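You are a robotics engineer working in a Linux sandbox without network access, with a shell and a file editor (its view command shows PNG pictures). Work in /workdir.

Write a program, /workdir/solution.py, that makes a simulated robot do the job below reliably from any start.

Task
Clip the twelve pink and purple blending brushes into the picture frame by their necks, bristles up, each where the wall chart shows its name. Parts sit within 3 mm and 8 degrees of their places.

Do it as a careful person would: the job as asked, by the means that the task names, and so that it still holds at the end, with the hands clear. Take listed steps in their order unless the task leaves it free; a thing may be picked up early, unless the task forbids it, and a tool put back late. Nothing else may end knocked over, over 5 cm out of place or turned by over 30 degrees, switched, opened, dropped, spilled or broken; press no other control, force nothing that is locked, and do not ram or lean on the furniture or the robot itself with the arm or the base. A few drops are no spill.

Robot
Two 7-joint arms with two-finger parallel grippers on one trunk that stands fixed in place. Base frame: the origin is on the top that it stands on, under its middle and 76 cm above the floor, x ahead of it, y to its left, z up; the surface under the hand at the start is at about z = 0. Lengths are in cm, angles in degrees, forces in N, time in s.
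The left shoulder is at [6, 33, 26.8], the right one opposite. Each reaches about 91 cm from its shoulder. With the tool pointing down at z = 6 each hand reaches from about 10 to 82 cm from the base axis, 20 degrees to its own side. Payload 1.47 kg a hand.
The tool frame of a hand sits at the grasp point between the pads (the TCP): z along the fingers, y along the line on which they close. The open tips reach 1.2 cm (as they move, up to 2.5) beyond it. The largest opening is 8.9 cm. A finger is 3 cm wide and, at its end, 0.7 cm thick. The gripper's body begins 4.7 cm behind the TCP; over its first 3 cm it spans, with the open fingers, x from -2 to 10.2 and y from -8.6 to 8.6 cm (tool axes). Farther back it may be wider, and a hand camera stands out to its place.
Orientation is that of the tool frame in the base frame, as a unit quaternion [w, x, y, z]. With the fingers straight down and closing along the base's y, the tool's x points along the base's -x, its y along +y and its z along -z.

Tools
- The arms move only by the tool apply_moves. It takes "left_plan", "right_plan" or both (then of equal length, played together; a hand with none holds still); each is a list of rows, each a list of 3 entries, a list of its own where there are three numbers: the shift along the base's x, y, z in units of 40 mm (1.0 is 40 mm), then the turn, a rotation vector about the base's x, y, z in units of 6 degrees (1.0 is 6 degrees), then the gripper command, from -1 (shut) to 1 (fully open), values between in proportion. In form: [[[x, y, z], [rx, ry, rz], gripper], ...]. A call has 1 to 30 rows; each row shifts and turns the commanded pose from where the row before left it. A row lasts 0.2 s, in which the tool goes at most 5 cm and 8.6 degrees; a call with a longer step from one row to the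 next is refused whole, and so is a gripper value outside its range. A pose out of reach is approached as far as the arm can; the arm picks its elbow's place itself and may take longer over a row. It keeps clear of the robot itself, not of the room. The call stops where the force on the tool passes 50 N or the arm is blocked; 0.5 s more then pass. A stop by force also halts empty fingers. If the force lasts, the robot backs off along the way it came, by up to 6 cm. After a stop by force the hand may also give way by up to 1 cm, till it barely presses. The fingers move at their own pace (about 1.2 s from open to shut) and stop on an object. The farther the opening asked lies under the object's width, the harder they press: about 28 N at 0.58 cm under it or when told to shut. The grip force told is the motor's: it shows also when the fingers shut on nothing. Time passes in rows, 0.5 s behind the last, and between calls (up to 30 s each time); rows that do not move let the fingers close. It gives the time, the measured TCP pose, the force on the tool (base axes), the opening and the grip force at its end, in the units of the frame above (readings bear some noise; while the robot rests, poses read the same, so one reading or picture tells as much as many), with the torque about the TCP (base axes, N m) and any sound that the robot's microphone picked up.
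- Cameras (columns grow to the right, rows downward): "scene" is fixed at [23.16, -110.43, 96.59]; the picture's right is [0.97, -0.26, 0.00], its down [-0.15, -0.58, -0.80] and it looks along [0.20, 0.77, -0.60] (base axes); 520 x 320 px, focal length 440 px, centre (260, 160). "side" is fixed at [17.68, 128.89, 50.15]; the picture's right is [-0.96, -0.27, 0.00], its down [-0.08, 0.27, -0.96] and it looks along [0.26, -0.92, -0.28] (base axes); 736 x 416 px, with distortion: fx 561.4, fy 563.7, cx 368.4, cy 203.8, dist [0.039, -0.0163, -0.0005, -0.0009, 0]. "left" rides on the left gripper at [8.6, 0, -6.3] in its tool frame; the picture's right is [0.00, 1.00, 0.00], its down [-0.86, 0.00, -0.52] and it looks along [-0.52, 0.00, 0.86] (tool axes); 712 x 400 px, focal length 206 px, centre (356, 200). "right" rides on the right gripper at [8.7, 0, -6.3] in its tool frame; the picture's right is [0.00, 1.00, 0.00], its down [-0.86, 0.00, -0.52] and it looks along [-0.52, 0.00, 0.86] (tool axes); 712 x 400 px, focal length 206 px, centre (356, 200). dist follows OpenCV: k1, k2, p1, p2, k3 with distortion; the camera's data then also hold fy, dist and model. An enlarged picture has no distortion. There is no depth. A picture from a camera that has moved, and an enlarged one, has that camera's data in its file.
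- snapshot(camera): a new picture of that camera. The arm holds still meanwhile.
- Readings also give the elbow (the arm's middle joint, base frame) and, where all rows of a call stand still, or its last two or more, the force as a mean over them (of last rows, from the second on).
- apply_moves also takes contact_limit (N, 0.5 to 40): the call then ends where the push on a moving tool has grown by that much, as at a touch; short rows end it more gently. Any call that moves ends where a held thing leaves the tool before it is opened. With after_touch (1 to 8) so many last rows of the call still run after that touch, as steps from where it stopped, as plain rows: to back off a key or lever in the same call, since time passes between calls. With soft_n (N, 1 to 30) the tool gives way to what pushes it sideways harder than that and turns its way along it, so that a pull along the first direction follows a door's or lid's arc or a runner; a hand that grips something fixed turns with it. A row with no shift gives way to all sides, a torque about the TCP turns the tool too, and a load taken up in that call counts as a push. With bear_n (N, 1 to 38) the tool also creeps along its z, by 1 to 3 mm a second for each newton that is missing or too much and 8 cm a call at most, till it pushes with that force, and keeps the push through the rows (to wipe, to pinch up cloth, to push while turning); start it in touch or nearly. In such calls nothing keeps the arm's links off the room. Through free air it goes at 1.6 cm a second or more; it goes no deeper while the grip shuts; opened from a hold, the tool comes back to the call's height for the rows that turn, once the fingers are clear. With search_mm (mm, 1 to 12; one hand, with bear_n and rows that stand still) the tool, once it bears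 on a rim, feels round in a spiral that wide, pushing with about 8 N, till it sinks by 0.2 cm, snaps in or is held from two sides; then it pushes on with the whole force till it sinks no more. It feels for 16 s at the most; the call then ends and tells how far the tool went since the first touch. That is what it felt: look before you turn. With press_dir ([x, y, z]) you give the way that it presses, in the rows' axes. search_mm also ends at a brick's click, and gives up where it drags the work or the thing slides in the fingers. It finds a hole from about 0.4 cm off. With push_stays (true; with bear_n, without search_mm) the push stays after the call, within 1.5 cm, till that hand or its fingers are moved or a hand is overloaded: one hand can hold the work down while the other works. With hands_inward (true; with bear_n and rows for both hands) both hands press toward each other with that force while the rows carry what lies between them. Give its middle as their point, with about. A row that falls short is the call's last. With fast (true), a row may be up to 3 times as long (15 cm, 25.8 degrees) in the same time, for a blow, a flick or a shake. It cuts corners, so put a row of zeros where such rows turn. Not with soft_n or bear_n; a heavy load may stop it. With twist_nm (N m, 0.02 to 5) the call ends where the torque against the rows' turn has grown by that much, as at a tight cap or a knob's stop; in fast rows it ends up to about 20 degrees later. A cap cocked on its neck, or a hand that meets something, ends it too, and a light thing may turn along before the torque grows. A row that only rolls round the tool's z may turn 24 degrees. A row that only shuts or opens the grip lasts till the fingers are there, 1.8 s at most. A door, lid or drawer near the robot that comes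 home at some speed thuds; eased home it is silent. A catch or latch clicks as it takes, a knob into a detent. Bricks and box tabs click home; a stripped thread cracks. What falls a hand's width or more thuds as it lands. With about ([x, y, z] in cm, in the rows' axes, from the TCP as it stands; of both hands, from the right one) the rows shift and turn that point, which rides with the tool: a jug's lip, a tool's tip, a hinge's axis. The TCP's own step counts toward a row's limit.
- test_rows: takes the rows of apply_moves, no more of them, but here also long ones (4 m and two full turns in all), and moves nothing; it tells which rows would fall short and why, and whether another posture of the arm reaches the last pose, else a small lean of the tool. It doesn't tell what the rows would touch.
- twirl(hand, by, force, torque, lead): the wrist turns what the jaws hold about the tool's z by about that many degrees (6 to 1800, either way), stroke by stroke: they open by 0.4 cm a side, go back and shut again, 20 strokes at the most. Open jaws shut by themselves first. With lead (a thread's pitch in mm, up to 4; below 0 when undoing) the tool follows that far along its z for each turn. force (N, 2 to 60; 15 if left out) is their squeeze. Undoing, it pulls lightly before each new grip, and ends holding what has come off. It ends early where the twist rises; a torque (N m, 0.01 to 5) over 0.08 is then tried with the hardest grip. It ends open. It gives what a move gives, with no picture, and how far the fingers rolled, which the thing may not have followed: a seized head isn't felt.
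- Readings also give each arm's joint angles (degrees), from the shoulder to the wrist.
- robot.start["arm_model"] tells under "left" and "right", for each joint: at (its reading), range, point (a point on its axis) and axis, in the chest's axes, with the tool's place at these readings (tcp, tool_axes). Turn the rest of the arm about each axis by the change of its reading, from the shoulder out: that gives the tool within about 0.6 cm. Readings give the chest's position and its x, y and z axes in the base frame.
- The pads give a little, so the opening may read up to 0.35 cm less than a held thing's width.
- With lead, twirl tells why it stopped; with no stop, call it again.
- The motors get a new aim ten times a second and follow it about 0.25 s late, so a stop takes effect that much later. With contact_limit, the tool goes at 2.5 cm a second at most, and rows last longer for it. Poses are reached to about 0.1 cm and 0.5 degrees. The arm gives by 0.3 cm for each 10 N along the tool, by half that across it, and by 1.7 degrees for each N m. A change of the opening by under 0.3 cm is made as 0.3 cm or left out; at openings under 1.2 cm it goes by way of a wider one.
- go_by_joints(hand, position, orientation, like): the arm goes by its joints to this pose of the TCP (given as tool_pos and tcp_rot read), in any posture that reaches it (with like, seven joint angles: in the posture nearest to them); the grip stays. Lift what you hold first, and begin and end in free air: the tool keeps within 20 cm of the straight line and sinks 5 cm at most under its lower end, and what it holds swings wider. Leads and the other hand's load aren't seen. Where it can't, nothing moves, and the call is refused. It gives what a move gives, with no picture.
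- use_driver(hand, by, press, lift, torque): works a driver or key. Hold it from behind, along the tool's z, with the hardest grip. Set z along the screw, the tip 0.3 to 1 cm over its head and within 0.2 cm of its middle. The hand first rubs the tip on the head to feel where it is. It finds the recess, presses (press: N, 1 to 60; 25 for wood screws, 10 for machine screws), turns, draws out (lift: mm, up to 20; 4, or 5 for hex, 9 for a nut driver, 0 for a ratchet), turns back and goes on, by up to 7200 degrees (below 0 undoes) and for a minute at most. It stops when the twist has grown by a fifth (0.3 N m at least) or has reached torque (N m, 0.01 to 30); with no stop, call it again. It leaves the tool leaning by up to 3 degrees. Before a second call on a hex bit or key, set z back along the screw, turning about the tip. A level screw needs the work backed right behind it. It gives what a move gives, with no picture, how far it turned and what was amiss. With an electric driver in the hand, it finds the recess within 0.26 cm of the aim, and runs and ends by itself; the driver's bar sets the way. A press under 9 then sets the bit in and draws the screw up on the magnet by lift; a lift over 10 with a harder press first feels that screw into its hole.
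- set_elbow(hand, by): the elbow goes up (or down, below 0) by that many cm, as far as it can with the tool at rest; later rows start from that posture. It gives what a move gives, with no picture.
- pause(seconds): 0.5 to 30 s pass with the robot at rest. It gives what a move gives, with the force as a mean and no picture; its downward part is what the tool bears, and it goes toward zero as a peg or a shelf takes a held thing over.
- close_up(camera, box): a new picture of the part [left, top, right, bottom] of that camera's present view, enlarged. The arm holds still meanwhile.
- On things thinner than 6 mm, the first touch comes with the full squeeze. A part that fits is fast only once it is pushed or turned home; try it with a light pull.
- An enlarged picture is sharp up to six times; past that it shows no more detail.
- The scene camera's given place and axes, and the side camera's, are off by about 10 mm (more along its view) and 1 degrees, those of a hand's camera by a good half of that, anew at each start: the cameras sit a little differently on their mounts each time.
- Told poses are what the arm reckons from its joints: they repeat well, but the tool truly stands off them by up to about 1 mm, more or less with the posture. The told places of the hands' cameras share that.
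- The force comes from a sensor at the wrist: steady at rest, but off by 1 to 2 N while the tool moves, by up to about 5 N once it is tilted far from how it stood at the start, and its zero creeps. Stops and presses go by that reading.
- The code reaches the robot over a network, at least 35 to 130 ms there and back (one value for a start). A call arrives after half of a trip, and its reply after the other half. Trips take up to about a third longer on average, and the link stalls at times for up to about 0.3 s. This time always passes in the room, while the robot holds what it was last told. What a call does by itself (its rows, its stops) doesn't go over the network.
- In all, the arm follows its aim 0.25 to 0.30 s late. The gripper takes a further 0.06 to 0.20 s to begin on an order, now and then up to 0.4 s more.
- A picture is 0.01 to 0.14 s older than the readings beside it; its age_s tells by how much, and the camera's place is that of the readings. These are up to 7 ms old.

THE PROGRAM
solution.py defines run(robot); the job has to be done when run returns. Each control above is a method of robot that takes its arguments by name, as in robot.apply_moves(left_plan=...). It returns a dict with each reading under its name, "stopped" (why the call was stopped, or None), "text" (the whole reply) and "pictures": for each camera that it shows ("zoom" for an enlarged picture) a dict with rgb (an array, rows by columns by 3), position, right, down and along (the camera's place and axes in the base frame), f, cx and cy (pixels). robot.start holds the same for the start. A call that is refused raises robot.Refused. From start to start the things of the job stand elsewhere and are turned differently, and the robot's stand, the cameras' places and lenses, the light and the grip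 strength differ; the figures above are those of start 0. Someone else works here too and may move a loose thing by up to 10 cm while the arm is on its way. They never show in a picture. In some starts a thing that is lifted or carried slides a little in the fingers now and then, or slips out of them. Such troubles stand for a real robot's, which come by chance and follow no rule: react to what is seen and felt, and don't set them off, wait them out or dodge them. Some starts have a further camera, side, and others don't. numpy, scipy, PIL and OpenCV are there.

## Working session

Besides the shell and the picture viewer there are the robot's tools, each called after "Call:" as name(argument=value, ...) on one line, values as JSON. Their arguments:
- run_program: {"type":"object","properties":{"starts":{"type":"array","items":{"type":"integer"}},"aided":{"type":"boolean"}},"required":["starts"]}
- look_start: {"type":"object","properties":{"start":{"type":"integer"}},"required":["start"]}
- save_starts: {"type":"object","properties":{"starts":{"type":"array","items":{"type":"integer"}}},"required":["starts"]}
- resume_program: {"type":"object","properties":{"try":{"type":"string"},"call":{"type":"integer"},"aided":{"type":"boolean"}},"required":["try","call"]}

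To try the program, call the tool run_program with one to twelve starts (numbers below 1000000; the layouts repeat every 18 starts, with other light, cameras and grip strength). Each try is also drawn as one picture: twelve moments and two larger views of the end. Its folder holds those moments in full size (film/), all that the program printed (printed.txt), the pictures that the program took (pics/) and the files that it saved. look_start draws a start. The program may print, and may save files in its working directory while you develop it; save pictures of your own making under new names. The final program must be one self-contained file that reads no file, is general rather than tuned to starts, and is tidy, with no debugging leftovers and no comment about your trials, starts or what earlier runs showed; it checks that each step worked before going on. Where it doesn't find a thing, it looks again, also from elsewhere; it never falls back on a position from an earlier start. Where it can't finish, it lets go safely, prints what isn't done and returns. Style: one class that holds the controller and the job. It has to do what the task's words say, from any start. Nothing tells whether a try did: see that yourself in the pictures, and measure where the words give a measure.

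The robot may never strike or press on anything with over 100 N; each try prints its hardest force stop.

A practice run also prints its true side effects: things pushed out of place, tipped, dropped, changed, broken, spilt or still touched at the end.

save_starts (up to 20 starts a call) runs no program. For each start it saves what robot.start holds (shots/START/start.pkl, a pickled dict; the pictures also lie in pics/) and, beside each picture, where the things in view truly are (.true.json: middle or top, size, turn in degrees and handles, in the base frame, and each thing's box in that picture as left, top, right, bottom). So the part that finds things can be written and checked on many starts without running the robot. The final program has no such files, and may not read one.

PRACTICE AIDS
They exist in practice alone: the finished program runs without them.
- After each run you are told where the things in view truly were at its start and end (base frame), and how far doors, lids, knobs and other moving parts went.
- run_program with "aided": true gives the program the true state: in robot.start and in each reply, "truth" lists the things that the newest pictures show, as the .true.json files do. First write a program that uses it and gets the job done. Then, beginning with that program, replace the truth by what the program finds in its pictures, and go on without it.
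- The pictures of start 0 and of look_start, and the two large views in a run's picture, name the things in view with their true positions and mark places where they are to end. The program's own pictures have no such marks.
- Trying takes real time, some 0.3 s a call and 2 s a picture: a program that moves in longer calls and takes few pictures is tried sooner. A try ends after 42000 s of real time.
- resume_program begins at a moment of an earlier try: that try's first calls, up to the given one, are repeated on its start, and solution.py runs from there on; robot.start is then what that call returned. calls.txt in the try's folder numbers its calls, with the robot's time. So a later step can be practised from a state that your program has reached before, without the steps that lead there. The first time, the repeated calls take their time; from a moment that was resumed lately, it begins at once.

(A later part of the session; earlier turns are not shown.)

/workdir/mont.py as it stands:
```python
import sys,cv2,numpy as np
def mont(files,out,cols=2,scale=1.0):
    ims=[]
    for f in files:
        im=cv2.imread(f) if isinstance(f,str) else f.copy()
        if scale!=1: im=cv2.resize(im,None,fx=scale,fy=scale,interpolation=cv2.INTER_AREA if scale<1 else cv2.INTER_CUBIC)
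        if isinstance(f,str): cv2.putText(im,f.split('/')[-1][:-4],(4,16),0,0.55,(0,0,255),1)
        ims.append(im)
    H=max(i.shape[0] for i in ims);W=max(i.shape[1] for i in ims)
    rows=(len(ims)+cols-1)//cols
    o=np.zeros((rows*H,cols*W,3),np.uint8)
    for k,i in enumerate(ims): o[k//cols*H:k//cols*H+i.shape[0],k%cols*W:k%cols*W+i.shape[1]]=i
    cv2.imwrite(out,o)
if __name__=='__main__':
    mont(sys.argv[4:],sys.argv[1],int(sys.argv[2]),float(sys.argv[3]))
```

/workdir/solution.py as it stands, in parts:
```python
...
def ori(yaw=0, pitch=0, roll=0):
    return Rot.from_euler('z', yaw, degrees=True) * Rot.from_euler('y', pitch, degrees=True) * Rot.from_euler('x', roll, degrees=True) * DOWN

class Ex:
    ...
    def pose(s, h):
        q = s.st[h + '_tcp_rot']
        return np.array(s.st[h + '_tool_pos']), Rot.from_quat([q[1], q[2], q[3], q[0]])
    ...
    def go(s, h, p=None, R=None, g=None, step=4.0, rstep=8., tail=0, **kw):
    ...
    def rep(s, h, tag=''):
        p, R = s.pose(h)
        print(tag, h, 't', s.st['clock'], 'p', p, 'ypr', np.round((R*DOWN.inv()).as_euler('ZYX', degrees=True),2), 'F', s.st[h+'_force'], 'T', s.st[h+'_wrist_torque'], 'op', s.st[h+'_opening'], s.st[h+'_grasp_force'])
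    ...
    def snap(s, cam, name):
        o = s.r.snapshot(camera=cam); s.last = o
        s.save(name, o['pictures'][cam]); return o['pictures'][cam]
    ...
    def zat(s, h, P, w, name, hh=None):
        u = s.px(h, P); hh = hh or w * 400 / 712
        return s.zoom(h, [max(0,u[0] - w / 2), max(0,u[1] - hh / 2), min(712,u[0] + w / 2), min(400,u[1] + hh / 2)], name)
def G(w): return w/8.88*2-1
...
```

Call:
run_program(starts=[0], aided=true)

```text
start 0: the program ran to its end; ended at 41 s after 41 calls; force stops 0; side effects: none; picture: runs/006_start0/film.png
truly, at the start (base frame, cm): blending brush middle [37.4, 35.5, 1.2], turned -1.0 degrees; blending brush middle [37.8, 31.9, 1.2], turned 8.0 degrees; blending brush middle [36.6, 27.6, 1.2], turned -11.0 degrees; blending brush middle [32.5, -17.9, 1.2], turned 9.0 degrees; blending brush middle [33.7, -21.0, 1.2], turned -5.0 degrees; blending brush middle [32.8, -24.4, 1.2], turned -1.0 degrees; blending brush middle [20.8, 33.1, 1.2], turned -66.0 degrees; blending brush middle [19.6, -24.1, 1.2], turned -77.0 degrees; blending brush middle [32.6, -27.3, 1.2], turned 1.0 degrees; blending brush middle [32.9, -30.3, 1.2], turned 5.0 degrees; blending brush middle [37.8, -38.5, 1.2], turned 14.0 degrees; blending brush middle [32.2, -32.9, 1.2], turned 4.0 degrees; sixth lower clip tongue middle [40.4, -5.7, 1.6], turned to -0.0 degrees (shut 0.0, open 28.0); first lower clip tongue middle [40.4, 13.4, 1.6], turned to -0.0 degrees (shut 0.0, open 28.0); fifth lower clip tongue middle [40.7, -2.1, 1.6], turned to -0.0 degrees (shut 0.0, open 28.0); loose clip tongue middle [45.7, -25.5, 0.7], turned to -0.0 degrees (shut 0.0, open 28.0)
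truly, at the end (base frame, cm): blending brush middle [37.4, 35.5, 1.2], turned -1.0 degrees; blending brush middle [37.8, 31.9, 1.2], turned 8.0 degrees; blending brush middle [36.6, 27.6, 1.2], turned -11.0 degrees; blending brush middle [32.5, -17.9, 1.2], turned 9.0 degrees; blending brush middle [33.7, -21.0, 1.2], turned -5.0 degrees; blending brush middle [32.8, -24.4, 1.2], turned -1.0 degrees; blending brush middle [20.8, 33.1, 1.2], turned -66.0 degrees; blending brush middle [19.6, -24.1, 1.2], turned -77.0 degrees; blending brush middle [32.6, -27.3, 1.2], turned 1.0 degrees; blending brush middle [32.9, -30.3, 1.2], turned 5.0 degrees; blending brush middle [37.7, -1.3, 2.1], turned 0.0 degrees; blending brush middle [32.2, -32.9, 1.2], turned 4.0 degrees; fifth lower clip tongue middle [40.7, -0.2, 1.7], turned to 3.3 degrees (shut 0.0, open 28.0); sixth lower clip tongue middle [40.3, -3.9, 1.6], turned to -0.0 degrees (shut 0.0, open 28.0); fourth lower clip tongue middle [40.8, 3.4, 1.6], turned to -0.0 degrees (shut 0.0, open 28.0); ornate picture frame middle [46.4, 5.6, 0.9], turned -92.0 degrees
truly, parts that move: sixth lower clip tongue turns from 0 (shut) to 28 (open) degrees: -0 at the start, -0 to -0 on the way, -0 at the end; first lower clip tongue turns from 0 (shut) to 28 (open) degrees: -0 at the start, -0 to -0 on the way, -0 at the end; fifth lower clip tongue turns from 0 (shut) to 28 (open) degrees: -0 at the start, -0 to 5.3 on the way, 3.3 at the end; loose clip tongue turns from 0 (shut) to 28 (open) degrees: -0 at the start, -0 to -0 on the way, -0 at the end; fourth lower clip tongue turns from 0 (shut) to 28 (open) degrees: -0 at the start, -0 to -0 on the way, -0 at the end; third lower clip tongue turns from 0 (shut) to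 28 (open) degrees: -0 at the start, -0 to -0 on the way, -0 at the end
e': 'blending brush', 'centre': [37.7, -2.6, 2.1], 'size': [14.9, 2.3, 2.4], 'yaw': 0.0, 'tilt': 0, 'foot_top_z': [1.0, 3.3]}, {'name': 'fifth lower clip tongue', 'centre': [40.7, -1.4, 1.7], 'moves': 'turns', 'axis': [-1.0, -0.02, 0.0], 'pivot': [40.7, -0.9, 1.1], 'now': 5.2, 'shut_open': [0.0, 28.0]}]
slide right t 30.8 p [34.24 -2.4   3.62] ypr [ 0.23 -0.11 -0.11] F [1.3, -0.7, -3.1] T [0.0, 0.17, -0.03] op 1.89 28.1
chest axes: [[1.0, 0.0, 0.0], [0.0, 1.0, 0.0], [0.0, 0.0, 1.0]]
slide right t 32.0 p [34.12 -2.2   3.61] ypr [ 0.23  0.   -0.23] F [-0.8, -0.6, -3.0] T [0.01, 0.22, -0.03] op 1.89 27.7
chest axes: [[1.0, 0.0, 0.0], [0.0, 1.0, 0.0], [0.0, 0.0, 1.0]]
slide right t 33.1 p [34.26 -2.02  3.66] ypr [-0.34  0.23  0.23] F [0.0, -1.7, -2.9] T [0.02, 0.24, -0.08] op 1.89 28.4
chest axes: [[1.0, 0.0, 0.0], [0.0, 1.0, 0.0], [0.0, 0.0, 1.0]]
[{'name': 'blending brush', 'centre': [37.7, -2.0, 2.2], 'size': [14.9, 2.3, 2.4], 'yaw': 0.0, 'tilt': 0, 'foot_top_z': [1.0, 3.4]}, {'name': 'fifth lower clip tongue', 'centre': [40.7, -0.9, 1.7], 'moves': 'turns', 'axis': [-1.0, -0.01, 0.0], 'pivot': [40.7, -0.3, 1.1], 'now': 5.3, 'shut_open': [0.0, 28.0]}, {'name': 'sixth lower clip tongue', 'centre': [40.3, -4.6, 1.6], 'moves': 'turns', 'axis': [-1.0, 0.04, 0.0], 'pivot': [40.4, -3.9, 1.1], 'now': -0.0, 'shut_open': [0.0, 28.0]}]
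slide right t 34.4 p [34.15 -1.8   3.62] ypr [ 0.11 -0.23 -0.11] F [0.5, -0.2, -3.4] T [0.02, 0.2, 0.0] op 1.89 27.6
chest axes: [[1.0, 0.0, 0.0], [0.0, 1.0, 0.0], [0.0, 0.0, 1.0]]
slide right t 35.5 p [34.16 -1.63  3.63] ypr [-0.11 -0.23 -0.11] F [-0.8, -1.4, -3.1] T [0.01, 0.2, -0.07] op 1.89 28.0
chest axes: [[1.0, 0.0, 0.0], [0.0, 1.0, 0.0], [0.0, 0.0, 1.0]]
slide right t 36.7 p [34.3  -1.4   3.59] ypr [ 0.11 -0.    0.34] F [0.2, -1.3, -1.0] T [-0.02, 0.08, -0.09] op 1.89 28.3
chest axes: [[1.0, 0.0, 0.0], [0.0, 1.0, 0.0], [0.0, 0.0, 1.0]]
open right t 38.0 p [34.33 -1.33  3.68] ypr [ 0.11 -0.    0.34] F [0.1, -0.4, -0.2] T [0.06, 0.02, 0.01] op 2.83 0.0
[{'name': 'blending brush', 'centre': [37.7, -1.3, 2.1], 'size': [14.9, 2.3, 2.4], 'yaw': 0.0, 'tilt': 0, 'foot_top_z': [0.9, 3.3]}, {'name': 'fifth lower clip tongue', 'centre': [40.7, -0.2, 1.7], 'moves': 'turns', 'axis': [-1.0, 0.01, 0.0], 'pivot': [40.7, 0.4, 1.1], 'now': 3.3, 'shut_open': [0.0, 28.0]}, {'name': 'sixth lower clip tongue', 'centre': [40.3, -3.9, 1.6], 'moves': 'turns', 'axis': [-1.0, 0.06, 0.0], 'pivot': [40.4, -3.3, 1.1], 'now': -0.0, 'shut_open': [0.0, 28.0]}]
```

```bash
cd /workdir; cat runs/006_start0/printed.txt | cut -c1-700; python3 mont.py tmp/m.png 2 1 $(find runs/006_start0 -maxdepth 1 -name '[abc]?.png' | sort)
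```

```text
zero right t 4.9 p [ 34.41 -39.3    6.97] ypr [13.78 -0.21 -0.14] F [0.1, 0.2, -0.2] T [-0.02, 0.01, 0.02] op 2.96 0.0
zero right t 5.7 p [ 34.42 -39.31   6.98] ypr [13.78 -0.21 -0.14] F [0.0, 0.0, -0.1] T [0.01, -0.01, 0.01] op 2.96 0.0
zero right t 6.5 p [ 34.42 -39.3    6.97] ypr [13.78 -0.21 -0.14] F [0.1, 0.0, 0.0] T [0.01, 0.0, 0.01] op 2.96 0.2
zero right t 7.2 p [ 34.42 -39.3    6.97] ypr [13.78 -0.21 -0.14] F [0.1, 0.0, 0.0] T [0.01, 0.0, 0.01] op 2.96 0.1
-0.2 right t 8.0 p [ 34.41 -39.39   6.76] ypr [13.89 -0.1  -0.13] F [-0.2, 0.1, 0.1] T [-0.01, -0.04, 0.01] op 2.96 0.0
-0.2 right t 8.8 p [ 34.41 -39.38   6.54] ypr [14.14 -0.1  -0.13] F [0.2, 0.0, -0.2] T [0.01, 0.02, 0.01] op 2.96 0.0
-0.2 right t 9.5 p [ 34.39 -39.39   6.31] ypr [14.14  0.01 -0.11] F [0.2, -0.2, 0.1] T [0.04, 0.03, 0.0] op 2.96 0.1
-0.2 right t 10.3 p [ 34.41 -39.37   6.18] ypr [14.25 -0.1  -0.13] F [0.2, 0.0, 0.0] T [0.01, 0.04, 0.0] op 2.96 0.0
down right t 12.5 p [ 34.41 -39.37   2.64] ypr [13.67  0.46  0.05] F [0.1, -0.2, 0.2] T [0.04, 0.02, 0.01] op 2.96 0.1
grip right t 13.9 p [ 34.41 -39.37   2.64] ypr [13.67  0.46  0.05] F [0.2, -0.1, 0.2] T [0.03, 0.02, 0.0] op 1.89 27.0
lift right t 14.9 p [ 34.42 -39.43   7.07] ypr [14.25 -0.16  0.33] F [0.2, 0.0, -0.4] T [0.02, 0.04, 0.01] op 1.89 28.7
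STOP stopped in row 10 (right hand): the force on the tool changed by as much as was asked; the commanded pose now lies on the row's line, as far along as the tool got
touch right t 21.5 p [34.29 -3.79  3.59] ypr [ 0.23  0.   -0.11] F [0.2, 0.0, 0.6] T [0.02, 0.01, 0.01] op 1.89 27.7
[{'name': 'blending brush', 'centre': [37.4, 35.5, 1.2], 'size': [14.9, 2.4, 2.4], 'yaw': -1.0, 'tilt': 0, 'foot_top_z': [0.0, 2.4]}, {'name': 'blending brush', 'centre': [37.8, 31.9, 1.2], 'size': [14.9, 2.5, 2.4], 'yaw': 8.0, 'tilt': 0, 'foot_top_z': [0.0, 2.4]}, {'name': 'blending brush', 'centre': [36.6, 27.6, 1.2], 'size': [14.9, 2.3, 2.4], 'yaw': -11.0, 'tilt': 0, 'foot_top_z': [0.0, 2.4]}, {'name': 'blending brush', 'centre': [32.5, -17.9, 1.2], 'size': [14.9, 2.5, 2.4], 'yaw': 9.0, 'tilt': 0, 'foot_top_z': [0.0, 2.4]}, {'name': 'blending brush', 'centre': [33.7, -21.0, 1.2], 'size': [14.9, 2.5, 2.4], 'yaw': -5.0, 'tilt': 0, 'foot_top_z': [0.0, 2.4]}, {'name': 'blending brush', 'centr
slide right t 23.6 p [34.11 -3.53  3.58] ypr [-0.34 -0.   -0.11] F [0.0, 0.0, 0.2] T [0.02, 0.0, 0.02] op 1.89 28.2
chest axes: [[1.0, 0.0, 0.0], [0.0, 1.0, 0.0], [0.0, 0.0, 1.0]]
slide right t 24.8 p [34.14 -3.39  3.59] ypr [0.   0.11 0.34] F [0.1, -1.9, 0.3] T [-0.04, 0.1, -0.08] op 1.89 27.9
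chest axes: [[1.0, 0.0, 0.0], [0.0, 1.0, 0.0], [0.0, 0.0, 1.0]]
slide right t 26.0 p [34.13 -3.21  3.61] ypr [-0.11 -0.   -0.46] F [-0.8, -1.8, -2.1] T [0.04, 0.15, -0.08] op 1.89 27.8
chest axes: [[1.0, 0.0, 0.0], [0.0, 1.0, 0.0], [0.0, 0.0, 1.0]]
slide right t 27.1 p [34.28 -2.97  3.59] ypr [0.23 0.11 0.11] F [0.3, -1.0, -2.3] T [0.01, 0.13, -0.06] op 1.89 27.9
chest axes: [[1.0, 0.0, 0.0], [0.0, 1.0, 0.0], [0.0, 0.0, 1.0]]
[{'name': 'blending brush', 'centre': [37.7, -2.9, 2.1], 'size': [14.9, 2.3, 2.4], 'yaw': 1.0, 'tilt': 0, 'foot_top_z': [0.9, 3.3]}, {'name': 'fifth lower clip tongue', 'centre': [40.7, -1.7, 1.7], 'moves': 'turns', 'axis': [-1.0, -0.03, 0.0], 'pivot': [40.7, -1.1, 1.1], 'now': 3.9, 'shut_open': [0.0, 28.0]}]
slide right t 28.4 p [34.19 -2.79  3.62] ypr [-0.34 -0.11 -0.11] F [-0.2, -1.0, -2.6] T [-0.02, 0.24, -0.06] op 1.89 27.9
chest axes: [[1.0, 0.0, 0.0], [0.0, 1.0, 0.0], [0.0, 0.0, 1.0]]
slide right t 29.5 p [34.21 -2.61  3.62] ypr [0.   0.11 0.46] F [-0.2, -1.2, -2.4] T [0.0, 0.21, -0.05] op 1.89 28.1
chest axes: [[1.0, 0.0, 0.0], [0.0, 1.0, 0.0], [0.0, 0.0, 1.0]]
[{'name': 'blending brush', 'centre': [37.7, -2.6, 2.1], 'size': [14.9, 2.3, 2.4], 'yaw': 0.0, 'tilt': 0, 'foot_top_z': [1.0, 3.3]}, {'name': 'fifth lower clip tongue', 'centre': [40.7, -1.4, 1.7], 'moves': 'turns', 'axis': [-1.0, -0.02, 0.0], 'pivot': [40.7, -0.9, 1.1], 'now': 5.2, 'shut_open': [0.0, 28.0]}]
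slide right t 30.8 p [34.24 -2.4   3.62] ypr [ 0.23 -0.11 -0.11] F [1.3, -0.7, -3.1] T [0.0, 0.17, -0.03] op 1.89 28.1
chest axes: [[1.0, 0.0, 0.0], [0.0, 1.0, 0.0], [0.0, 0.0, 1.0]]
slide right t 32.0 p [34.12 -2.2   3.61] ypr [ 0.23  0.   -0.23] F [-0.8, -0.6, -3.0] T [0.01, 0.22, -0.03] op 1.89 27.7
chest axes: [[1.0, 0.0, 0.0], [0.0, 1.0, 0.0], [0.0, 0.0, 1.0]]
slide right t 33.1 p [34.26 -2.02  3.66] ypr [-0.34  0.23  0.23] F [0.0, -1.7, -2.9] T [0.02, 0.24, -0.08] op 1.89 28.4
chest axes: [[1.0, 0.0, 0.0], [0.0, 1.0, 0.0], [0.0, 0.0, 1.0]]
[{'name': 'blending brush', 'centre': [37.7, -2.0, 2.2], 'size': [14.9, 2.3, 2.4], 'yaw': 0.0, 'tilt': 0, 'foot_top_z': [1.0, 3.4]}, {'name': 'fifth lower clip tongue', 'centre': [40.7, -0.9, 1.7], 'moves': 'turns', 'axis': [-1.0, -0.01, 0.0], 'pivot': [40.7, -0.3, 1.1], 'now': 5.3, 'shut_open': [0.0, 28.0]}, {'name': 'sixth lower clip tongue', 'centre': [40.3, -4.6, 1.6], 'moves': 'turns', 'axis': [-1.0, 0.04, 0.0], 'pivot': [40.4, -3.9, 1.1], 'now': -0.0, 'shut_open': [0.0, 28.0]}]
slide right t 34.4 p [34.15 -1.8   3.62] ypr [ 0.11 -0.23 -0.11] F [0.5, -0.2, -3.4] T [0.02, 0.2, 0.0] op 1.89 27.6
chest axes: [[1.0, 0.0, 0.0], [0.0, 1.0, 0.0], [0.0, 0.0, 1.0]]
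slide right t 35.5 p [34.16 -1.63  3.63] ypr [-0.11 -0.23 -0.11] F [-0.8, -1.4, -3.1] T [0.01, 0.2, -0.07] op 1.89 28.0
chest axes: [[1.0, 0.0, 0.0], [0.0, 1.0, 0.0], [0.0, 0.0, 1.0]]
slide right t 36.7 p [34.3  -1.4   3.59] ypr [ 0.11 -0.    0.34] F [0.2, -1.3, -1.0] T [-0.02, 0.08, -0.09] op 1.89 28.3
chest axes: [[1.0, 0.0, 0.0], [0.0, 1.0, 0.0], [0.0, 0.0, 1.0]]
open right t 38.0 p [34.33 -1.33  3.68] ypr [ 0.11 -0.    0.34] F [0.1, -0.4, -0.2] T [0.06, 0.02, 0.01] op 2.83 0.0
[{'name': 'blending brush', 'centre': [37.7, -1.3, 2.1], 'size': [14.9, 2.3, 2.4], 'yaw': 0.0, 'tilt': 0, 'foot_top_z': [0.9, 3.3]}, {'name': 'fifth lower clip tongue', 'centre': [40.7, -0.2, 1.7], 'moves': 'turns', 'axis': [-1.0, 0.01, 0.0], 'pivot': [40.7, 0.4, 1.1], 'now': 3.3, 'shut_open': [0.0, 28.0]}, {'name': 'sixth lower clip tongue', 'centre': [40.3, -3.9, 1.6], 'moves': 'turns', 'axis': [-1.0, 0.06, 0.0], 'pivot': [40.4, -3.3, 1.1], 'now': -0.0, 'shut_open': [0.0, 28.0]}]
```

View /workdir/tmp/m.png

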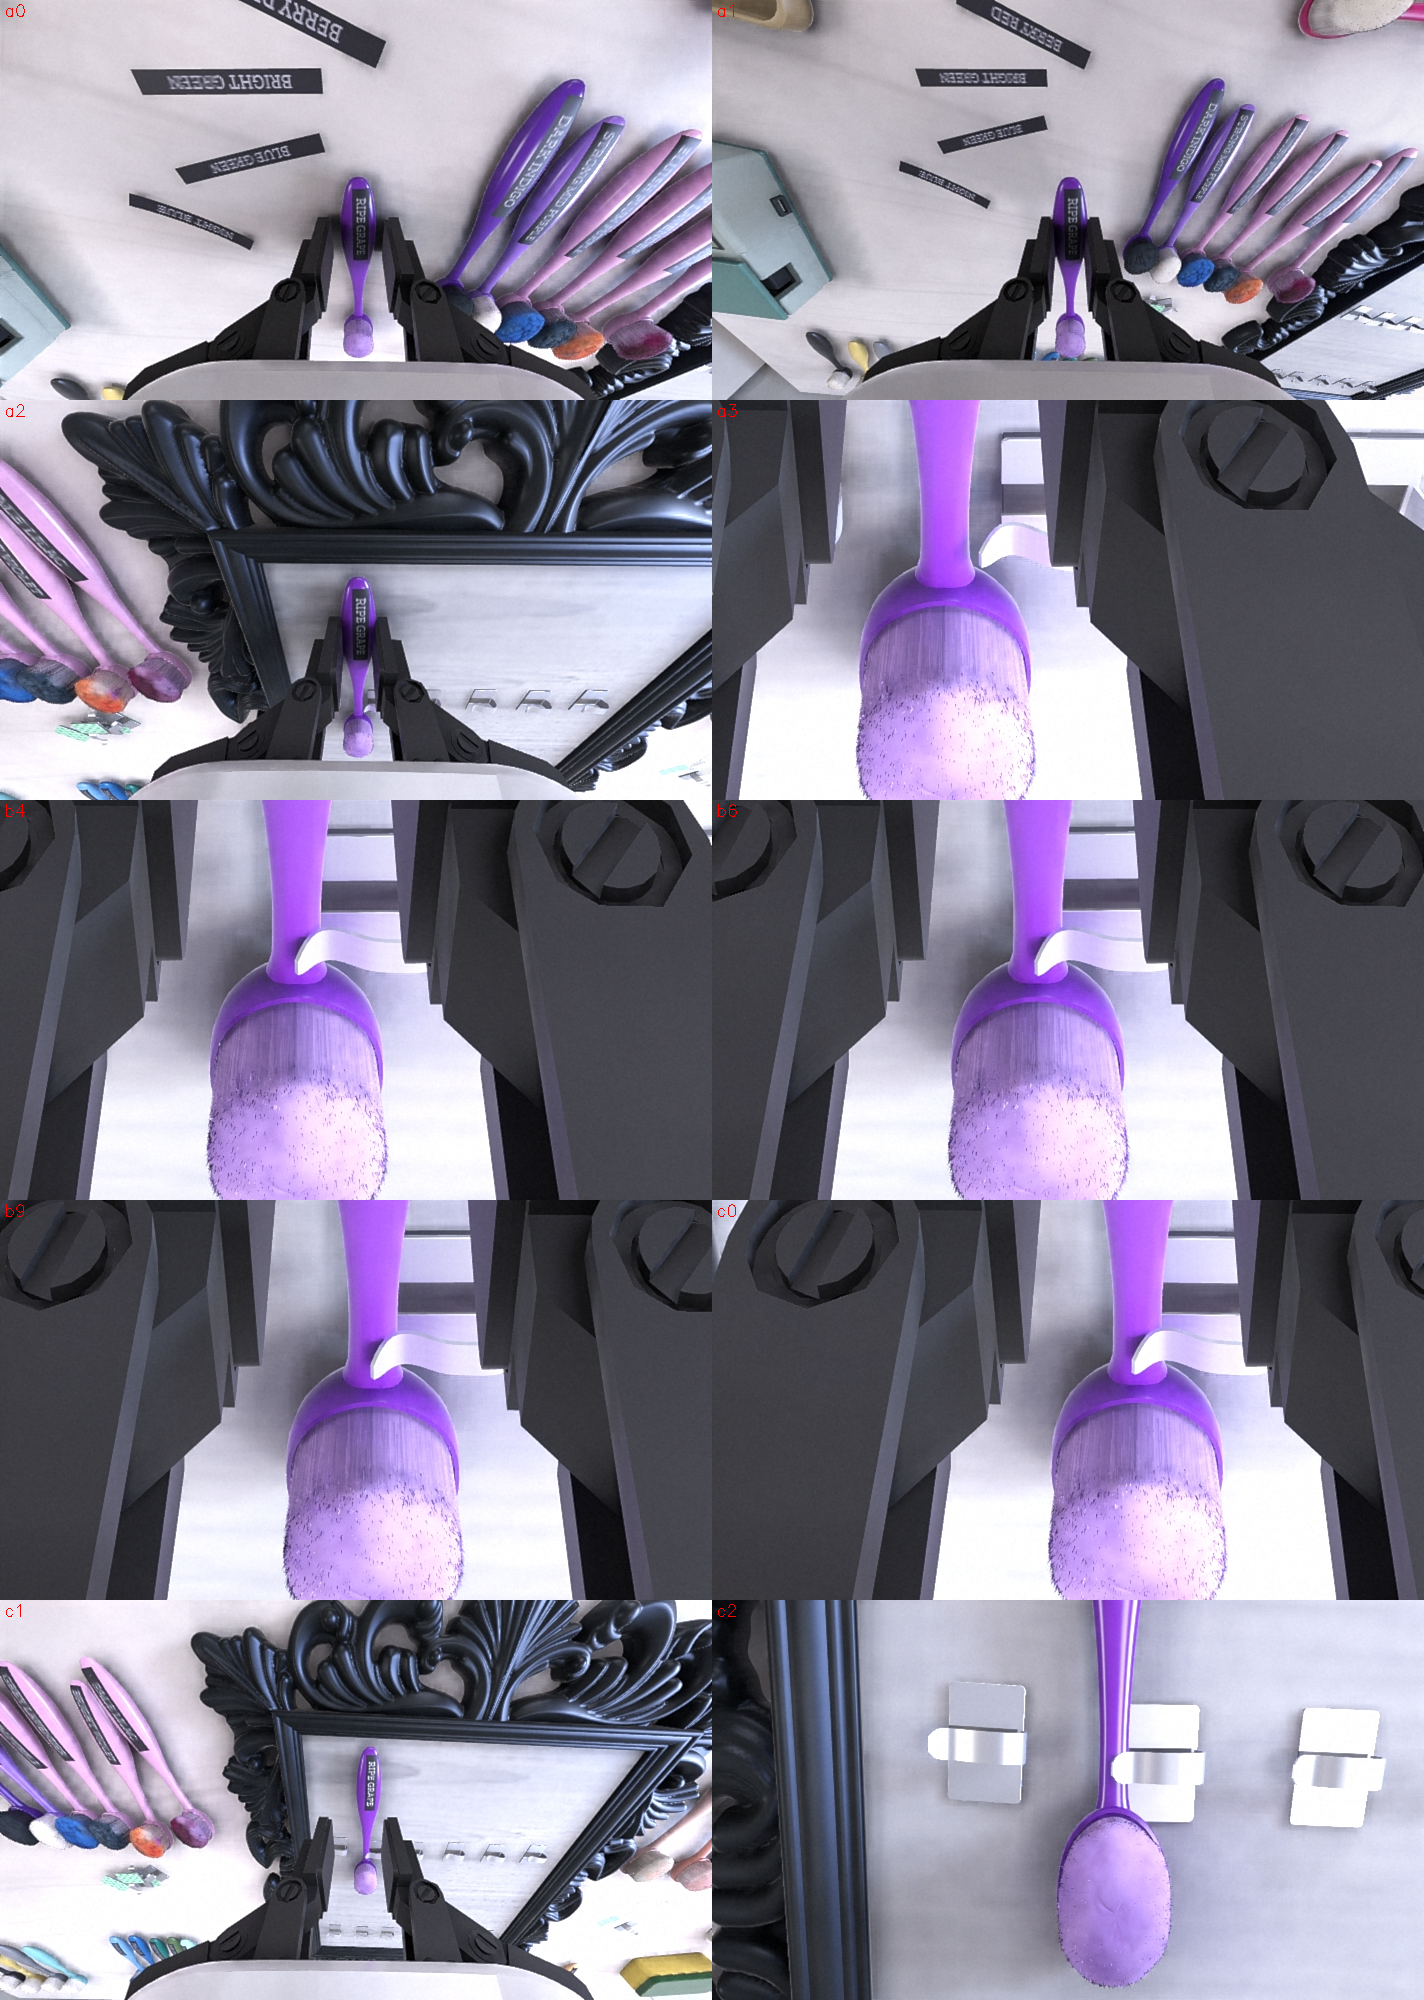

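```bash
cd /workdir; python3 - <<'EOF'
s=open('base.txt').read()
s=s.replace("s.n = 0\n","s.n = 0\n        s.cmd = {h: s.pose(h) for h in ('left','right')}\n")
s=s.replace("        p0, R0 = s.pose(h)\n        p = p0 if","        p0, R0 = s.cmd[h]\n        p = p0 if")
s=s.replace("""            if o['stopped']: print('STOP', o['stopped']); break
        return o""","""            if o['stopped']: print('STOP', o['stopped'][:70]); break
        s.cmd[h] = (p, R)
        if o['stopped'] and np.linalg.norm(p-p0) > 1e-6:
            t = np.clip((s.pose(h)[0]-p0)@(p-p0)/((p-p0)@(p-p0)),0,1); s.cmd[h] = (p0+t*(p-p0), Rot.from_rotvec(rv*t,degrees=True)*R0)
        if 'bear_n' in kw: s.cmd[h] = s.pose(h)
        extra = [l for l in o['text'].split('\\n') if not l.startswith(('left','right','chest','clock','stopped'))]
        if extra: print('TEXT', extra)
        return o
    def tr(s, P, r=2.5):
        print('  TRUTH', [(t['name'][:12], t['centre'], t.get('yaw'), t.get('tilt'), t.get('foot_top_z'), t.get('now')) for t in s.last['truth'] if abs(t['centre'][1]-P[1])<r and abs(t['centre'][0]-P[0])<6])""")
s=s.replace("class Ex:","def G(w): return w/8.88*2-1\nnp.set_printoptions(suppress=True, precision=2)\nclass Ex:")
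open('base.txt','w').write(s)
EOF
cat base.txt > solution.py; cat >> solution.py <<'EOF'
def run(robot):
    e = Ex(robot); h='right'
    e.go('left', [43, 19.3, 9], ori(roll=-20), g=-1); e.rep('left')
    e.go('left', [43, 19.0, 3], step=0.3, contact_limit=3); e.rep('left')
    o=e.go('left', tail=4, bear_n=20, push_stays=True, press_dir=[0,0,-1]); e.rep('left')
    a=np.radians(14); u=np.array([np.cos(a),np.sin(a),0]); S=-3.5
    c=np.array([37.8,-38.5,0])+S*u
    e.go(h, c+[0,0,7], ori(14), g=G(3.0))
    e.go(h, c+[0,0,2.62], ori(14), step=0.5, contact_limit=4); e.rep(h,'down')
    e.go(h, g=-1); e.rep(h,'grip')
    e.go(h, c+[0,0,7], ori(14)); e.rep(h,'lift')
    x=40.7-3.0+S; y=-2.1
    e.go(h, [x,y-1.7,7], ori(0))
    e.go(h, [x,y-1.7,4.2], ori(0))
    e.go(h, [x,y-1.7,3.3], ori(0), step=0.1, contact_limit=2); e.rep(h,'touch')
    e.snap('scene','a2')
    e.zat(h,[40.7,-2.1,1.5],120,'a3'); e.tr([40,-2.1])
    z=e.cmd[h][0][2]+0.0
    for k in range(2,25):
        o=e.go(h, [x,y-1.7+0.1*k,z], ori(0), tail=2); e.rep(h,'slide'); print(e.st['left_force'],e.st['left_tool_pos'])
        if k%3==0: e.zat(h,[40.7,-2.1,1.5],120,'b%02d'%k); e.tr([40,-2.1])
        if abs(o['right_force'][1])>12: break
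    e.zat(h,[40.7,-2.1,1.5],120,'c0')
    e.go(h, g=G(2.8)); e.rep(h,'open')
    e.go(h, [x,y+0.5,9], ori(0))
    e.snap(h,'c1')
    e.go(h, [45,y,8], ori(0,15),g=1)
    e.zat(h,[40.7,-2.1,1.5],200,'c2'); e.tr([40,-2.1])
EOF
```

```text
(no output)
```

Call:
run_program(starts=[0], aided=true)

```text
start 0: the program ran to its end; ended at 53 s after 49 calls; force stops 0; side effects: frame is still touched; picture: runs/007_start0/film.png
truly, at the start (base frame, cm): blending brush middle [37.4, 35.5, 1.2], turned -1.0 degrees; blending brush middle [37.8, 31.9, 1.2], turned 8.0 degrees; blending brush middle [36.6, 27.6, 1.2], turned -11.0 degrees; blending brush middle [32.5, -17.9, 1.2], turned 9.0 degrees; blending brush middle [33.7, -21.0, 1.2], turned -5.0 degrees; blending brush middle [32.8, -24.4, 1.2], turned -1.0 degrees; blending brush middle [20.8, 33.1, 1.2], turned -66.0 degrees; blending brush middle [19.6, -24.1, 1.2], turned -77.0 degrees; blending brush middle [32.6, -27.3, 1.2], turned 1.0 degrees; blending brush middle [32.9, -30.3, 1.2], turned 5.0 degrees; blending brush middle [37.8, -38.5, 1.2], turned 14.0 degrees; blending brush middle [32.2, -32.9, 1.2], turned 4.0 degrees; sixth lower clip tongue middle [40.4, -5.7, 1.6], turned to -0.0 degrees (shut 0.0, open 28.0); first lower clip tongue middle [40.4, 13.4, 1.6], turned to -0.0 degrees (shut 0.0, open 28.0); fifth lower clip tongue middle [40.7, -2.1, 1.6], turned to -0.0 degrees (shut 0.0, open 28.0); loose clip tongue middle [45.7, -25.5, 0.7], turned to -0.0 degrees (shut 0.0, open 28.0)
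truly, at the end (base frame, cm): blending brush middle [37.4, 35.5, 1.2], turned -1.0 degrees; blending brush middle [37.8, 31.9, 1.2], turned 8.0 degrees; blending brush middle [36.6, 27.6, 1.2], turned -11.0 degrees; blending brush middle [32.5, -17.9, 1.2], turned 9.0 degrees; blending brush middle [33.7, -21.0, 1.2], turned -5.0 degrees; blending brush middle [32.8, -24.4, 1.2], turned -1.0 degrees; blending brush middle [20.8, 33.1, 1.2], turned -66.0 degrees; blending brush middle [19.6, -24.1, 1.2], turned -77.0 degrees; blending brush middle [32.6, -27.3, 1.2], turned 1.0 degrees; blending brush middle [32.9, -30.3, 1.2], turned 5.0 degrees; blending brush middle [37.7, -1.7, 2.1], turned -1.0 degrees; blending brush middle [32.2, -32.9, 1.2], turned 4.0 degrees; first lower clip tongue middle [40.4, 13.4, 1.6], turned to -0.0 degrees (shut 0.0, open 28.0); fifth lower clip tongue middle [40.7, -2.1, 1.7], turned to -0.0 degrees (shut 0.0, open 28.0); fourth lower clip tongue middle [40.6, 1.6, 1.6], turned to -0.0 degrees (shut 0.0, open 28.0); sixth lower clip tongue middle [40.4, -5.8, 1.7], turned to -0.0 degrees (shut 0.0, open 28.0)
truly, parts that move: sixth lower clip tongue turns from 0 (shut) to 28 (open) degrees: -0 at the start, -0 to -0 on the way, -0 at the end; first lower clip tongue turns from 0 (shut) to 28 (open) degrees: -0 at the start, -0 to -0 on the way, -0 at the end; fifth lower clip tongue turns from 0 (shut) to 28 (open) degrees: -0 at the start, -0 to 6.6 on the way, -0 at the end; loose clip tongue turns from 0 (shut) to 28 (open) degrees: -0 at the start, -0 to -0 on the way, -0 at the end; second lower clip tongue turns from 0 (shut) to 28 (open) degrees: -0 at the start, -0 to -0 on the way, -0 at the end; first upper clip tongue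 turns from 0 (shut) to 28 (open) degrees: -0 at the start, -0 to -0 on the way, -0 at the end; third lower clip tongue turns from 0 (shut) to 28 (open) degrees: -0 at the start, -0 to -0 on the way, -0 at the end; fourth lower clip tongue turns from 0 (shut) to 28 (open) degrees: -0 at the start, -0 to -0 on the way, -0 at the end
 36.5 p [34.23 -2.49  3.57] ypr [-0.23  0.11 -0.11] F [-0.7, -1.7, 0.1] T [-0.03, 0.01, -0.1] op 1.89 27.5
[-6.8, 2.7, 20.0] [43.02, 19.13, 3.93]
slide right t 37.7 p [34.25 -2.4   3.55] ypr [-0.11  0.11 -0.  ] F [-0.2, -1.2, -0.3] T [0.05, 0.02, -0.06] op 1.89 27.4
[-6.9, 2.6, 20.1] [43.02, 19.13, 3.93]
  TRUTH [('blending bru', [37.7, -2.4, 2.1], 0.0, 0, [0.9, 3.3], None), ('fifth lower ', [40.7, -2.1, 1.7], None, None, None, 3.1)]
slide right t 38.9 p [34.19 -2.23  3.58] ypr [0.11 0.11 0.11] F [0.1, 0.0, -0.5] T [0.06, 0.02, 0.03] op 1.89 28.0
[-6.8, 2.9, 19.9] [43.02, 19.13, 3.93]
slide right t 40.1 p [34.21 -2.15  3.58] ypr [0.   0.11 0.  ] F [-0.3, -0.4, -0.3] T [0.07, -0.03, 0.0] op 1.89 27.9
[-6.9, 2.7, 19.8] [43.02, 19.13, 3.93]
slide right t 41.2 p [34.23 -2.07  3.57] ypr [0.   0.11 0.  ] F [0.0, 0.0, -0.3] T [0.01, -0.01, 0.01] op 1.89 28.0
[-6.9, 2.8, 20.0] [43.02, 19.13, 3.93]
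  TRUTH [('blending bru', [37.7, -2.0, 2.1], 0.0, 0, [0.9, 3.3], None), ('fifth lower ', [40.7, -2.1, 1.7], None, None, None, -0.0)]
slide right t 42.5 p [34.28 -1.95  3.53] ypr [0.   0.11 0.  ] F [0.3, -0.1, 1.8] T [0.02, 0.06, 0.02] op 1.89 28.1
[-6.9, 2.6, 20.5] [43.02, 19.12, 3.94]
slide right t 43.6 p [34.18 -1.83  3.54] ypr [0.   0.11 0.  ] F [0.1, -0.4, 1.1] T [0.04, -0.04, -0.01] op 1.89 28.5
[-6.7, 2.5, 19.8] [43.02, 19.13, 3.93]
slide right t 44.8 p [34.2  -1.79  3.54] ypr [-0.23  0.11 -0.11] F [-0.4, -1.8, 0.7] T [0.0, -0.03, -0.11] op 1.89 27.9
[-6.6, 2.4, 19.8] [43.02, 19.13, 3.93]
  TRUTH [('blending bru', [37.6, -1.8, 2.1], 0.0, 0, [0.9, 3.3], None), ('fifth lower ', [40.7, -2.1, 1.7], None, None, None, 0.4)]
slide right t 46.0 p [34.23 -1.76  3.55] ypr [-0.34  0.11 -0.11] F [-0.7, -2.6, 0.8] T [-0.02, 0.03, -0.14] op 1.89 27.8
[-6.7, 2.4, 19.8] [43.02, 19.13, 3.93]
slide right t 47.2 p [34.25 -1.73  3.54] ypr [-0.46  0.11 -0.23] F [-1.5, -4.0, 1.6] T [-0.07, -0.02, -0.23] op 1.89 27.9
[-6.8, 2.5, 20.0] [43.02, 19.13, 3.93]
slide right t 48.4 p [34.26 -1.66  3.54] ypr [-0.69  0.11 -0.34] F [-0.8, -5.6, 2.2] T [-0.14, 0.0, -0.32] op 1.89 28.0
[-6.8, 2.4, 20.0] [43.02, 19.12, 3.94]
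  TRUTH [('blending bru', [37.7, -1.7, 2.1], -1.0, 0, [0.9, 3.3], None), ('fifth lower ', [40.7, -2.1, 1.7], None, None, None, 2.2)]
open right t 50.1 p [34.26 -1.65  3.57] ypr [-0.8   0.11 -0.34] F [0.0, 0.0, 0.1] T [0.02, 0.01, -0.01] op 2.83 0.1
  TRUTH [('blending bru', [37.7, -1.7, 2.1], -1.0, 0, [0.9, 3.3], None), ('fifth lower ', [40.7, -2.1, 1.7], None, None, None, -0.0)]
```

```bash
cd /workdir; cat runs/007_start0/printed.txt | cut -c1-400; python3 mont.py tmp/m.png 3 0.7 $(find runs/007_start0 -maxdepth 1 -name '[abc][0-9]*.png' | sort)
```

```text
 left t 1.6 p [42.96 19.3   9.02] ypr [ -0.23  -0.04 -19.81] F [-0.3, 0.0, 0.2] T [0.02, -0.05, 0.01] op 0.0 20.6
STOP stopped in row 19 (left hand): the force on the tool changed by as muc
 left t 6.0 p [42.97 19.13  3.98] ypr [ -0.21  -0.15 -19.81] F [-0.5, -0.4, 0.2] T [0.07, -0.06, 0.02] op 0.0 20.5
 left t 7.6 p [42.99 19.14  3.93] ypr [ -0.25   0.07 -19.92] F [-7.4, 3.0, 20.5] T [0.03, 0.23, -0.03] op 0.0 21.8
down right t 12.5 p [ 34.44 -39.39   2.62] ypr [13.78  0.23  0.03] F [-0.1, -0.1, -0.1] T [0.04, -0.03, 0.01] op 3.0 0.2
grip right t 13.9 p [ 34.43 -39.39   2.62] ypr [13.78  0.24 -0.09] F [0.0, -0.2, 0.1] T [0.03, 0.01, 0.01] op 1.89 27.6
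lift right t 14.8 p [ 34.4  -39.37   6.95] ypr [13.78  0.24 -0.09] F [0.4, 0.1, 0.0] T [0.0, 0.06, 0.01] op 1.89 27.5
STOP stopped in row 10 (right hand): the force on the tool changed by as mu
touch right t 20.9 p [34.31 -3.77  3.55] ypr [0.   0.11 0.11] F [0.2, 0.3, 1.7] T [0.0, 0.01, 0.0] op 1.89 28.1
  TRUTH [('blending bru', [37.7, -3.7, 2.1], 0.0, 0, [0.9, 3.3], None), ('fifth lower ', [40.7, -2.1, 1.6], None, None, None, -0.0)]
slide right t 22.2 p [34.22 -3.64  3.56] ypr [0.   0.11 0.  ] F [-0.2, 0.0, 0.7] T [0.02, -0.01, 0.0] op 1.89 27.7
[-6.8, 2.6, 20.3] [43.01, 19.13, 3.93]
slide right t 23.3 p [34.26 -3.53  3.57] ypr [0.   0.11 0.  ] F [0.1, -0.2, 1.1] T [0.06, -0.01, 0.01] op 1.89 27.7
[-6.9, 2.6, 20.1] [43.01, 19.13, 3.93]
  TRUTH [('blending bru', [37.7, -3.5, 2.1], 0.0, 0, [0.9, 3.3], None), ('fifth lower ', [40.7, -2.1, 1.7], None, None, None, -0.0)]
slide right t 24.6 p [34.28 -3.44  3.58] ypr [0.   0.11 0.  ] F [-0.1, -0.1, 0.4] T [0.01, 0.0, 0.0] op 1.89 27.7
[-6.6, 2.4, 19.8] [43.01, 19.13, 3.93]
slide right t 25.8 p [34.2  -3.37  3.56] ypr [-0.11  0.11 -0.  ] F [0.3, -1.5, 0.2] T [0.02, 0.01, -0.06] op 1.89 28.4
[-6.6, 2.6, 19.9] [43.01, 19.13, 3.93]
slide right t 26.9 p [34.22 -3.27  3.57] ypr [-0.11  0.11 -0.  ] F [-0.4, -1.5, 0.8] T [0.0, 0.0, -0.08] op 1.89 27.9
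[-6.5, 2.4, 19.4] [43.01, 19.13, 3.93]
  TRUTH [('blending bru', [37.6, -3.2, 2.1], 0.0, 0, [0.9, 3.3], None), ('fifth lower ', [40.7, -2.1, 1.7], None, None, None, 2.6)]
slide right t 28.2 p [34.28 -3.23  3.57] ypr [-0.23  0.11 -0.11] F [-0.3, -2.1, 0.1] T [0.02, 0.04, -0.1] op 1.89 27.5
[-6.8, 2.8, 20.0] [43.01, 19.13, 3.93]
slide right t 29.3 p [34.25 -3.08  3.56] ypr [-0.46  0.11 -0.12] F [0.3, -3.0, 0.5] T [-0.02, -0.02, -0.16] op 1.89 28.6
[-6.8, 2.7, 19.8] [43.01, 19.13, 3.93]
slide right t 30.5 p [34.25 -3.07  3.56] ypr [-0.34  0.11 -0.11] F [0.3, -2.8, 0.3] T [-0.01, 0.01, -0.14] op 1.89 28.0
[-6.6, 2.6, 19.9] [43.01, 19.13, 3.93]
  TRUTH [('blending bru', [37.7, -3.1, 2.1], 0.0, 0, [0.9, 3.3], None), ('fifth lower ', [40.7, -2.0, 1.7], None, None, None, 4.8)]
slide right t 31.8 p [34.25 -2.97  3.55] ypr [-0.57  0.11 -0.23] F [-0.1, -4.0, 0.9] T [-0.04, -0.05, -0.21] op 1.89 27.4
[-6.7, 2.8, 20.0] [43.01, 19.13, 3.93]
slide right t 32.9 p [34.24 -2.9   3.57] ypr [-0.46  0.11 -0.23] F [0.2, -3.3, 0.9] T [-0.06, 0.03, -0.18] op 1.89 27.6
[-6.6, 2.8, 19.9] [43.02, 19.13, 3.93]
slide right t 34.1 p [34.22 -2.78  3.56] ypr [-0.57  0.11 -0.23] F [0.0, -3.7, 0.7] T [-0.05, -0.02, -0.2] op 1.89 28.5
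[-6.7, 2.7, 20.0] [43.02, 19.13, 3.93]
  TRUTH [('blending bru', [37.7, -2.8, 2.1], 0.0, 0, [0.9, 3.3], None), ('fifth lower ', [40.7, -2.0, 1.7], None, None, None, 6.6)]
slide right t 35.3 p [34.23 -2.56  3.55] ypr [-0.11  0.11 -0.  ] F [1.5, -1.1, -0.7] T [-0.01, 0.02, -0.06] op 1.89 27.7
[-6.9, 2.4, 19.9] [43.02, 19.13, 3.93]
slide right t 36.5 p [34.23 -2.49  3.57] ypr [-0.23  0.11 -0.11] F [-0.7, -1.7, 0.1] T [-0.03, 0.01, -0.1] op 1.89 27.5
[-6.8, 2.7, 20.0] [43.02, 19.13, 3.93]
slide right t 37.7 p [34.25 -2.4   3.55] ypr [-0.11  0.11 -0.  ] F [-0.2, -1.2, -0.3] T [0.05, 0.02, -0.06] op 1.89 27.4
[-6.9, 2.6, 20.1] [43.02, 19.13, 3.93]
  TRUTH [('blending bru', [37.7, -2.4, 2.1], 0.0, 0, [0.9, 3.3], None), ('fifth lower ', [40.7, -2.1, 1.7], None, None, None, 3.1)]
slide right t 38.9 p [34.19 -2.23  3.58] ypr [0.11 0.11 0.11] F [0.1, 0.0, -0.5] T [0.06, 0.02, 0.03] op 1.89 28.0
[-6.8, 2.9, 19.9] [43.02, 19.13, 3.93]
slide right t 40.1 p [34.21 -2.15  3.58] ypr [0.   0.11 0.  ] F [-0.3, -0.4, -0.3] T [0.07, -0.03, 0.0] op 1.89 27.9
[-6.9, 2.7, 19.8] [43.02, 19.13, 3.93]
slide right t 41.2 p [34.23 -2.07  3.57] ypr [0.   0.11 0.  ] F [0.0, 0.0, -0.3] T [0.01, -0.01, 0.01] op 1.89 28.0
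[-6.9, 2.8, 20.0] [43.02, 19.13, 3.93]
  TRUTH [('blending bru', [37.7, -2.0, 2.1], 0.0, 0, [0.9, 3.3], None), ('fifth lower ', [40.7, -2.1, 1.7], None, None, None, -0.0)]
slide right t 42.5 p [34.28 -1.95  3.53] ypr [0.   0.11 0.  ] F [0.3, -0.1, 1.8] T [0.02, 0.06, 0.02] op 1.89 28.1
[-6.9, 2.6, 20.5] [43.02, 19.12, 3.94]
slide right t 43.6 p [34.18 -1.83  3.54] ypr [0.   0.11 0.  ] F [0.1, -0.4, 1.1] T [0.04, -0.04, -0.01] op 1.89 28.5
[-6.7, 2.5, 19.8] [43.02, 19.13, 3.93]
slide right t 44.8 p [34.2  -1.79  3.54] ypr [-0.23  0.11 -0.11] F [-0.4, -1.8, 0.7] T [0.0, -0.03, -0.11] op 1.89 27.9
[-6.6, 2.4, 19.8] [43.02, 19.13, 3.93]
  TRUTH [('blending bru', [37.6, -1.8, 2.1], 0.0, 0, [0.9, 3.3], None), ('fifth lower ', [40.7, -2.1, 1.7], None, None, None, 0.4)]
slide right t 46.0 p [34.23 -1.76  3.55] ypr [-0.34  0.11 -0.11] F [-0.7, -2.6, 0.8] T [-0.02, 0.03, -0.14] op 1.89 27.8
[-6.7, 2.4, 19.8] [43.02, 19.13, 3.93]
slide right t 47.2 p [34.25 -1.73  3.54] ypr [-0.46  0.11 -0.23] F [-1.5, -4.0, 1.6] T [-0.07, -0.02, -0.23] op 1.89 27.9
[-6.8, 2.5, 20.0] [43.02, 19.13, 3.93]
slide right t 48.4 p [34.26 -1.66  3.54] ypr [-0.69  0.11 -0.34] F [-0.8, -5.6, 2.2] T [-0.14, 0.0, -0.32] op 1.89 28.0
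[-6.8, 2.4, 20.0] [43.02, 19.12, 3.94]
  TRUTH [('blending bru', [37.7, -1.7, 2.1], -1.0, 0, [0.9, 3.3], None), ('fifth lower ', [40.7, -2.1, 1.7], None, None, None, 2.2)]
open right t 50.1 p [34.26 -1.65  3.57] ypr [-0.8   0.11 -0.34] F [0.0, 0.0, 0.1] T [0.02, 0.01, -0.01] op 2.83 0.1
  TRUTH [('blending bru', [37.7, -1.7, 2.1], -1.0, 0, [0.9, 3.3], None), ('fifth lower ', [40.7, -2.1, 1.7], None, None, None, -0.0)]
```

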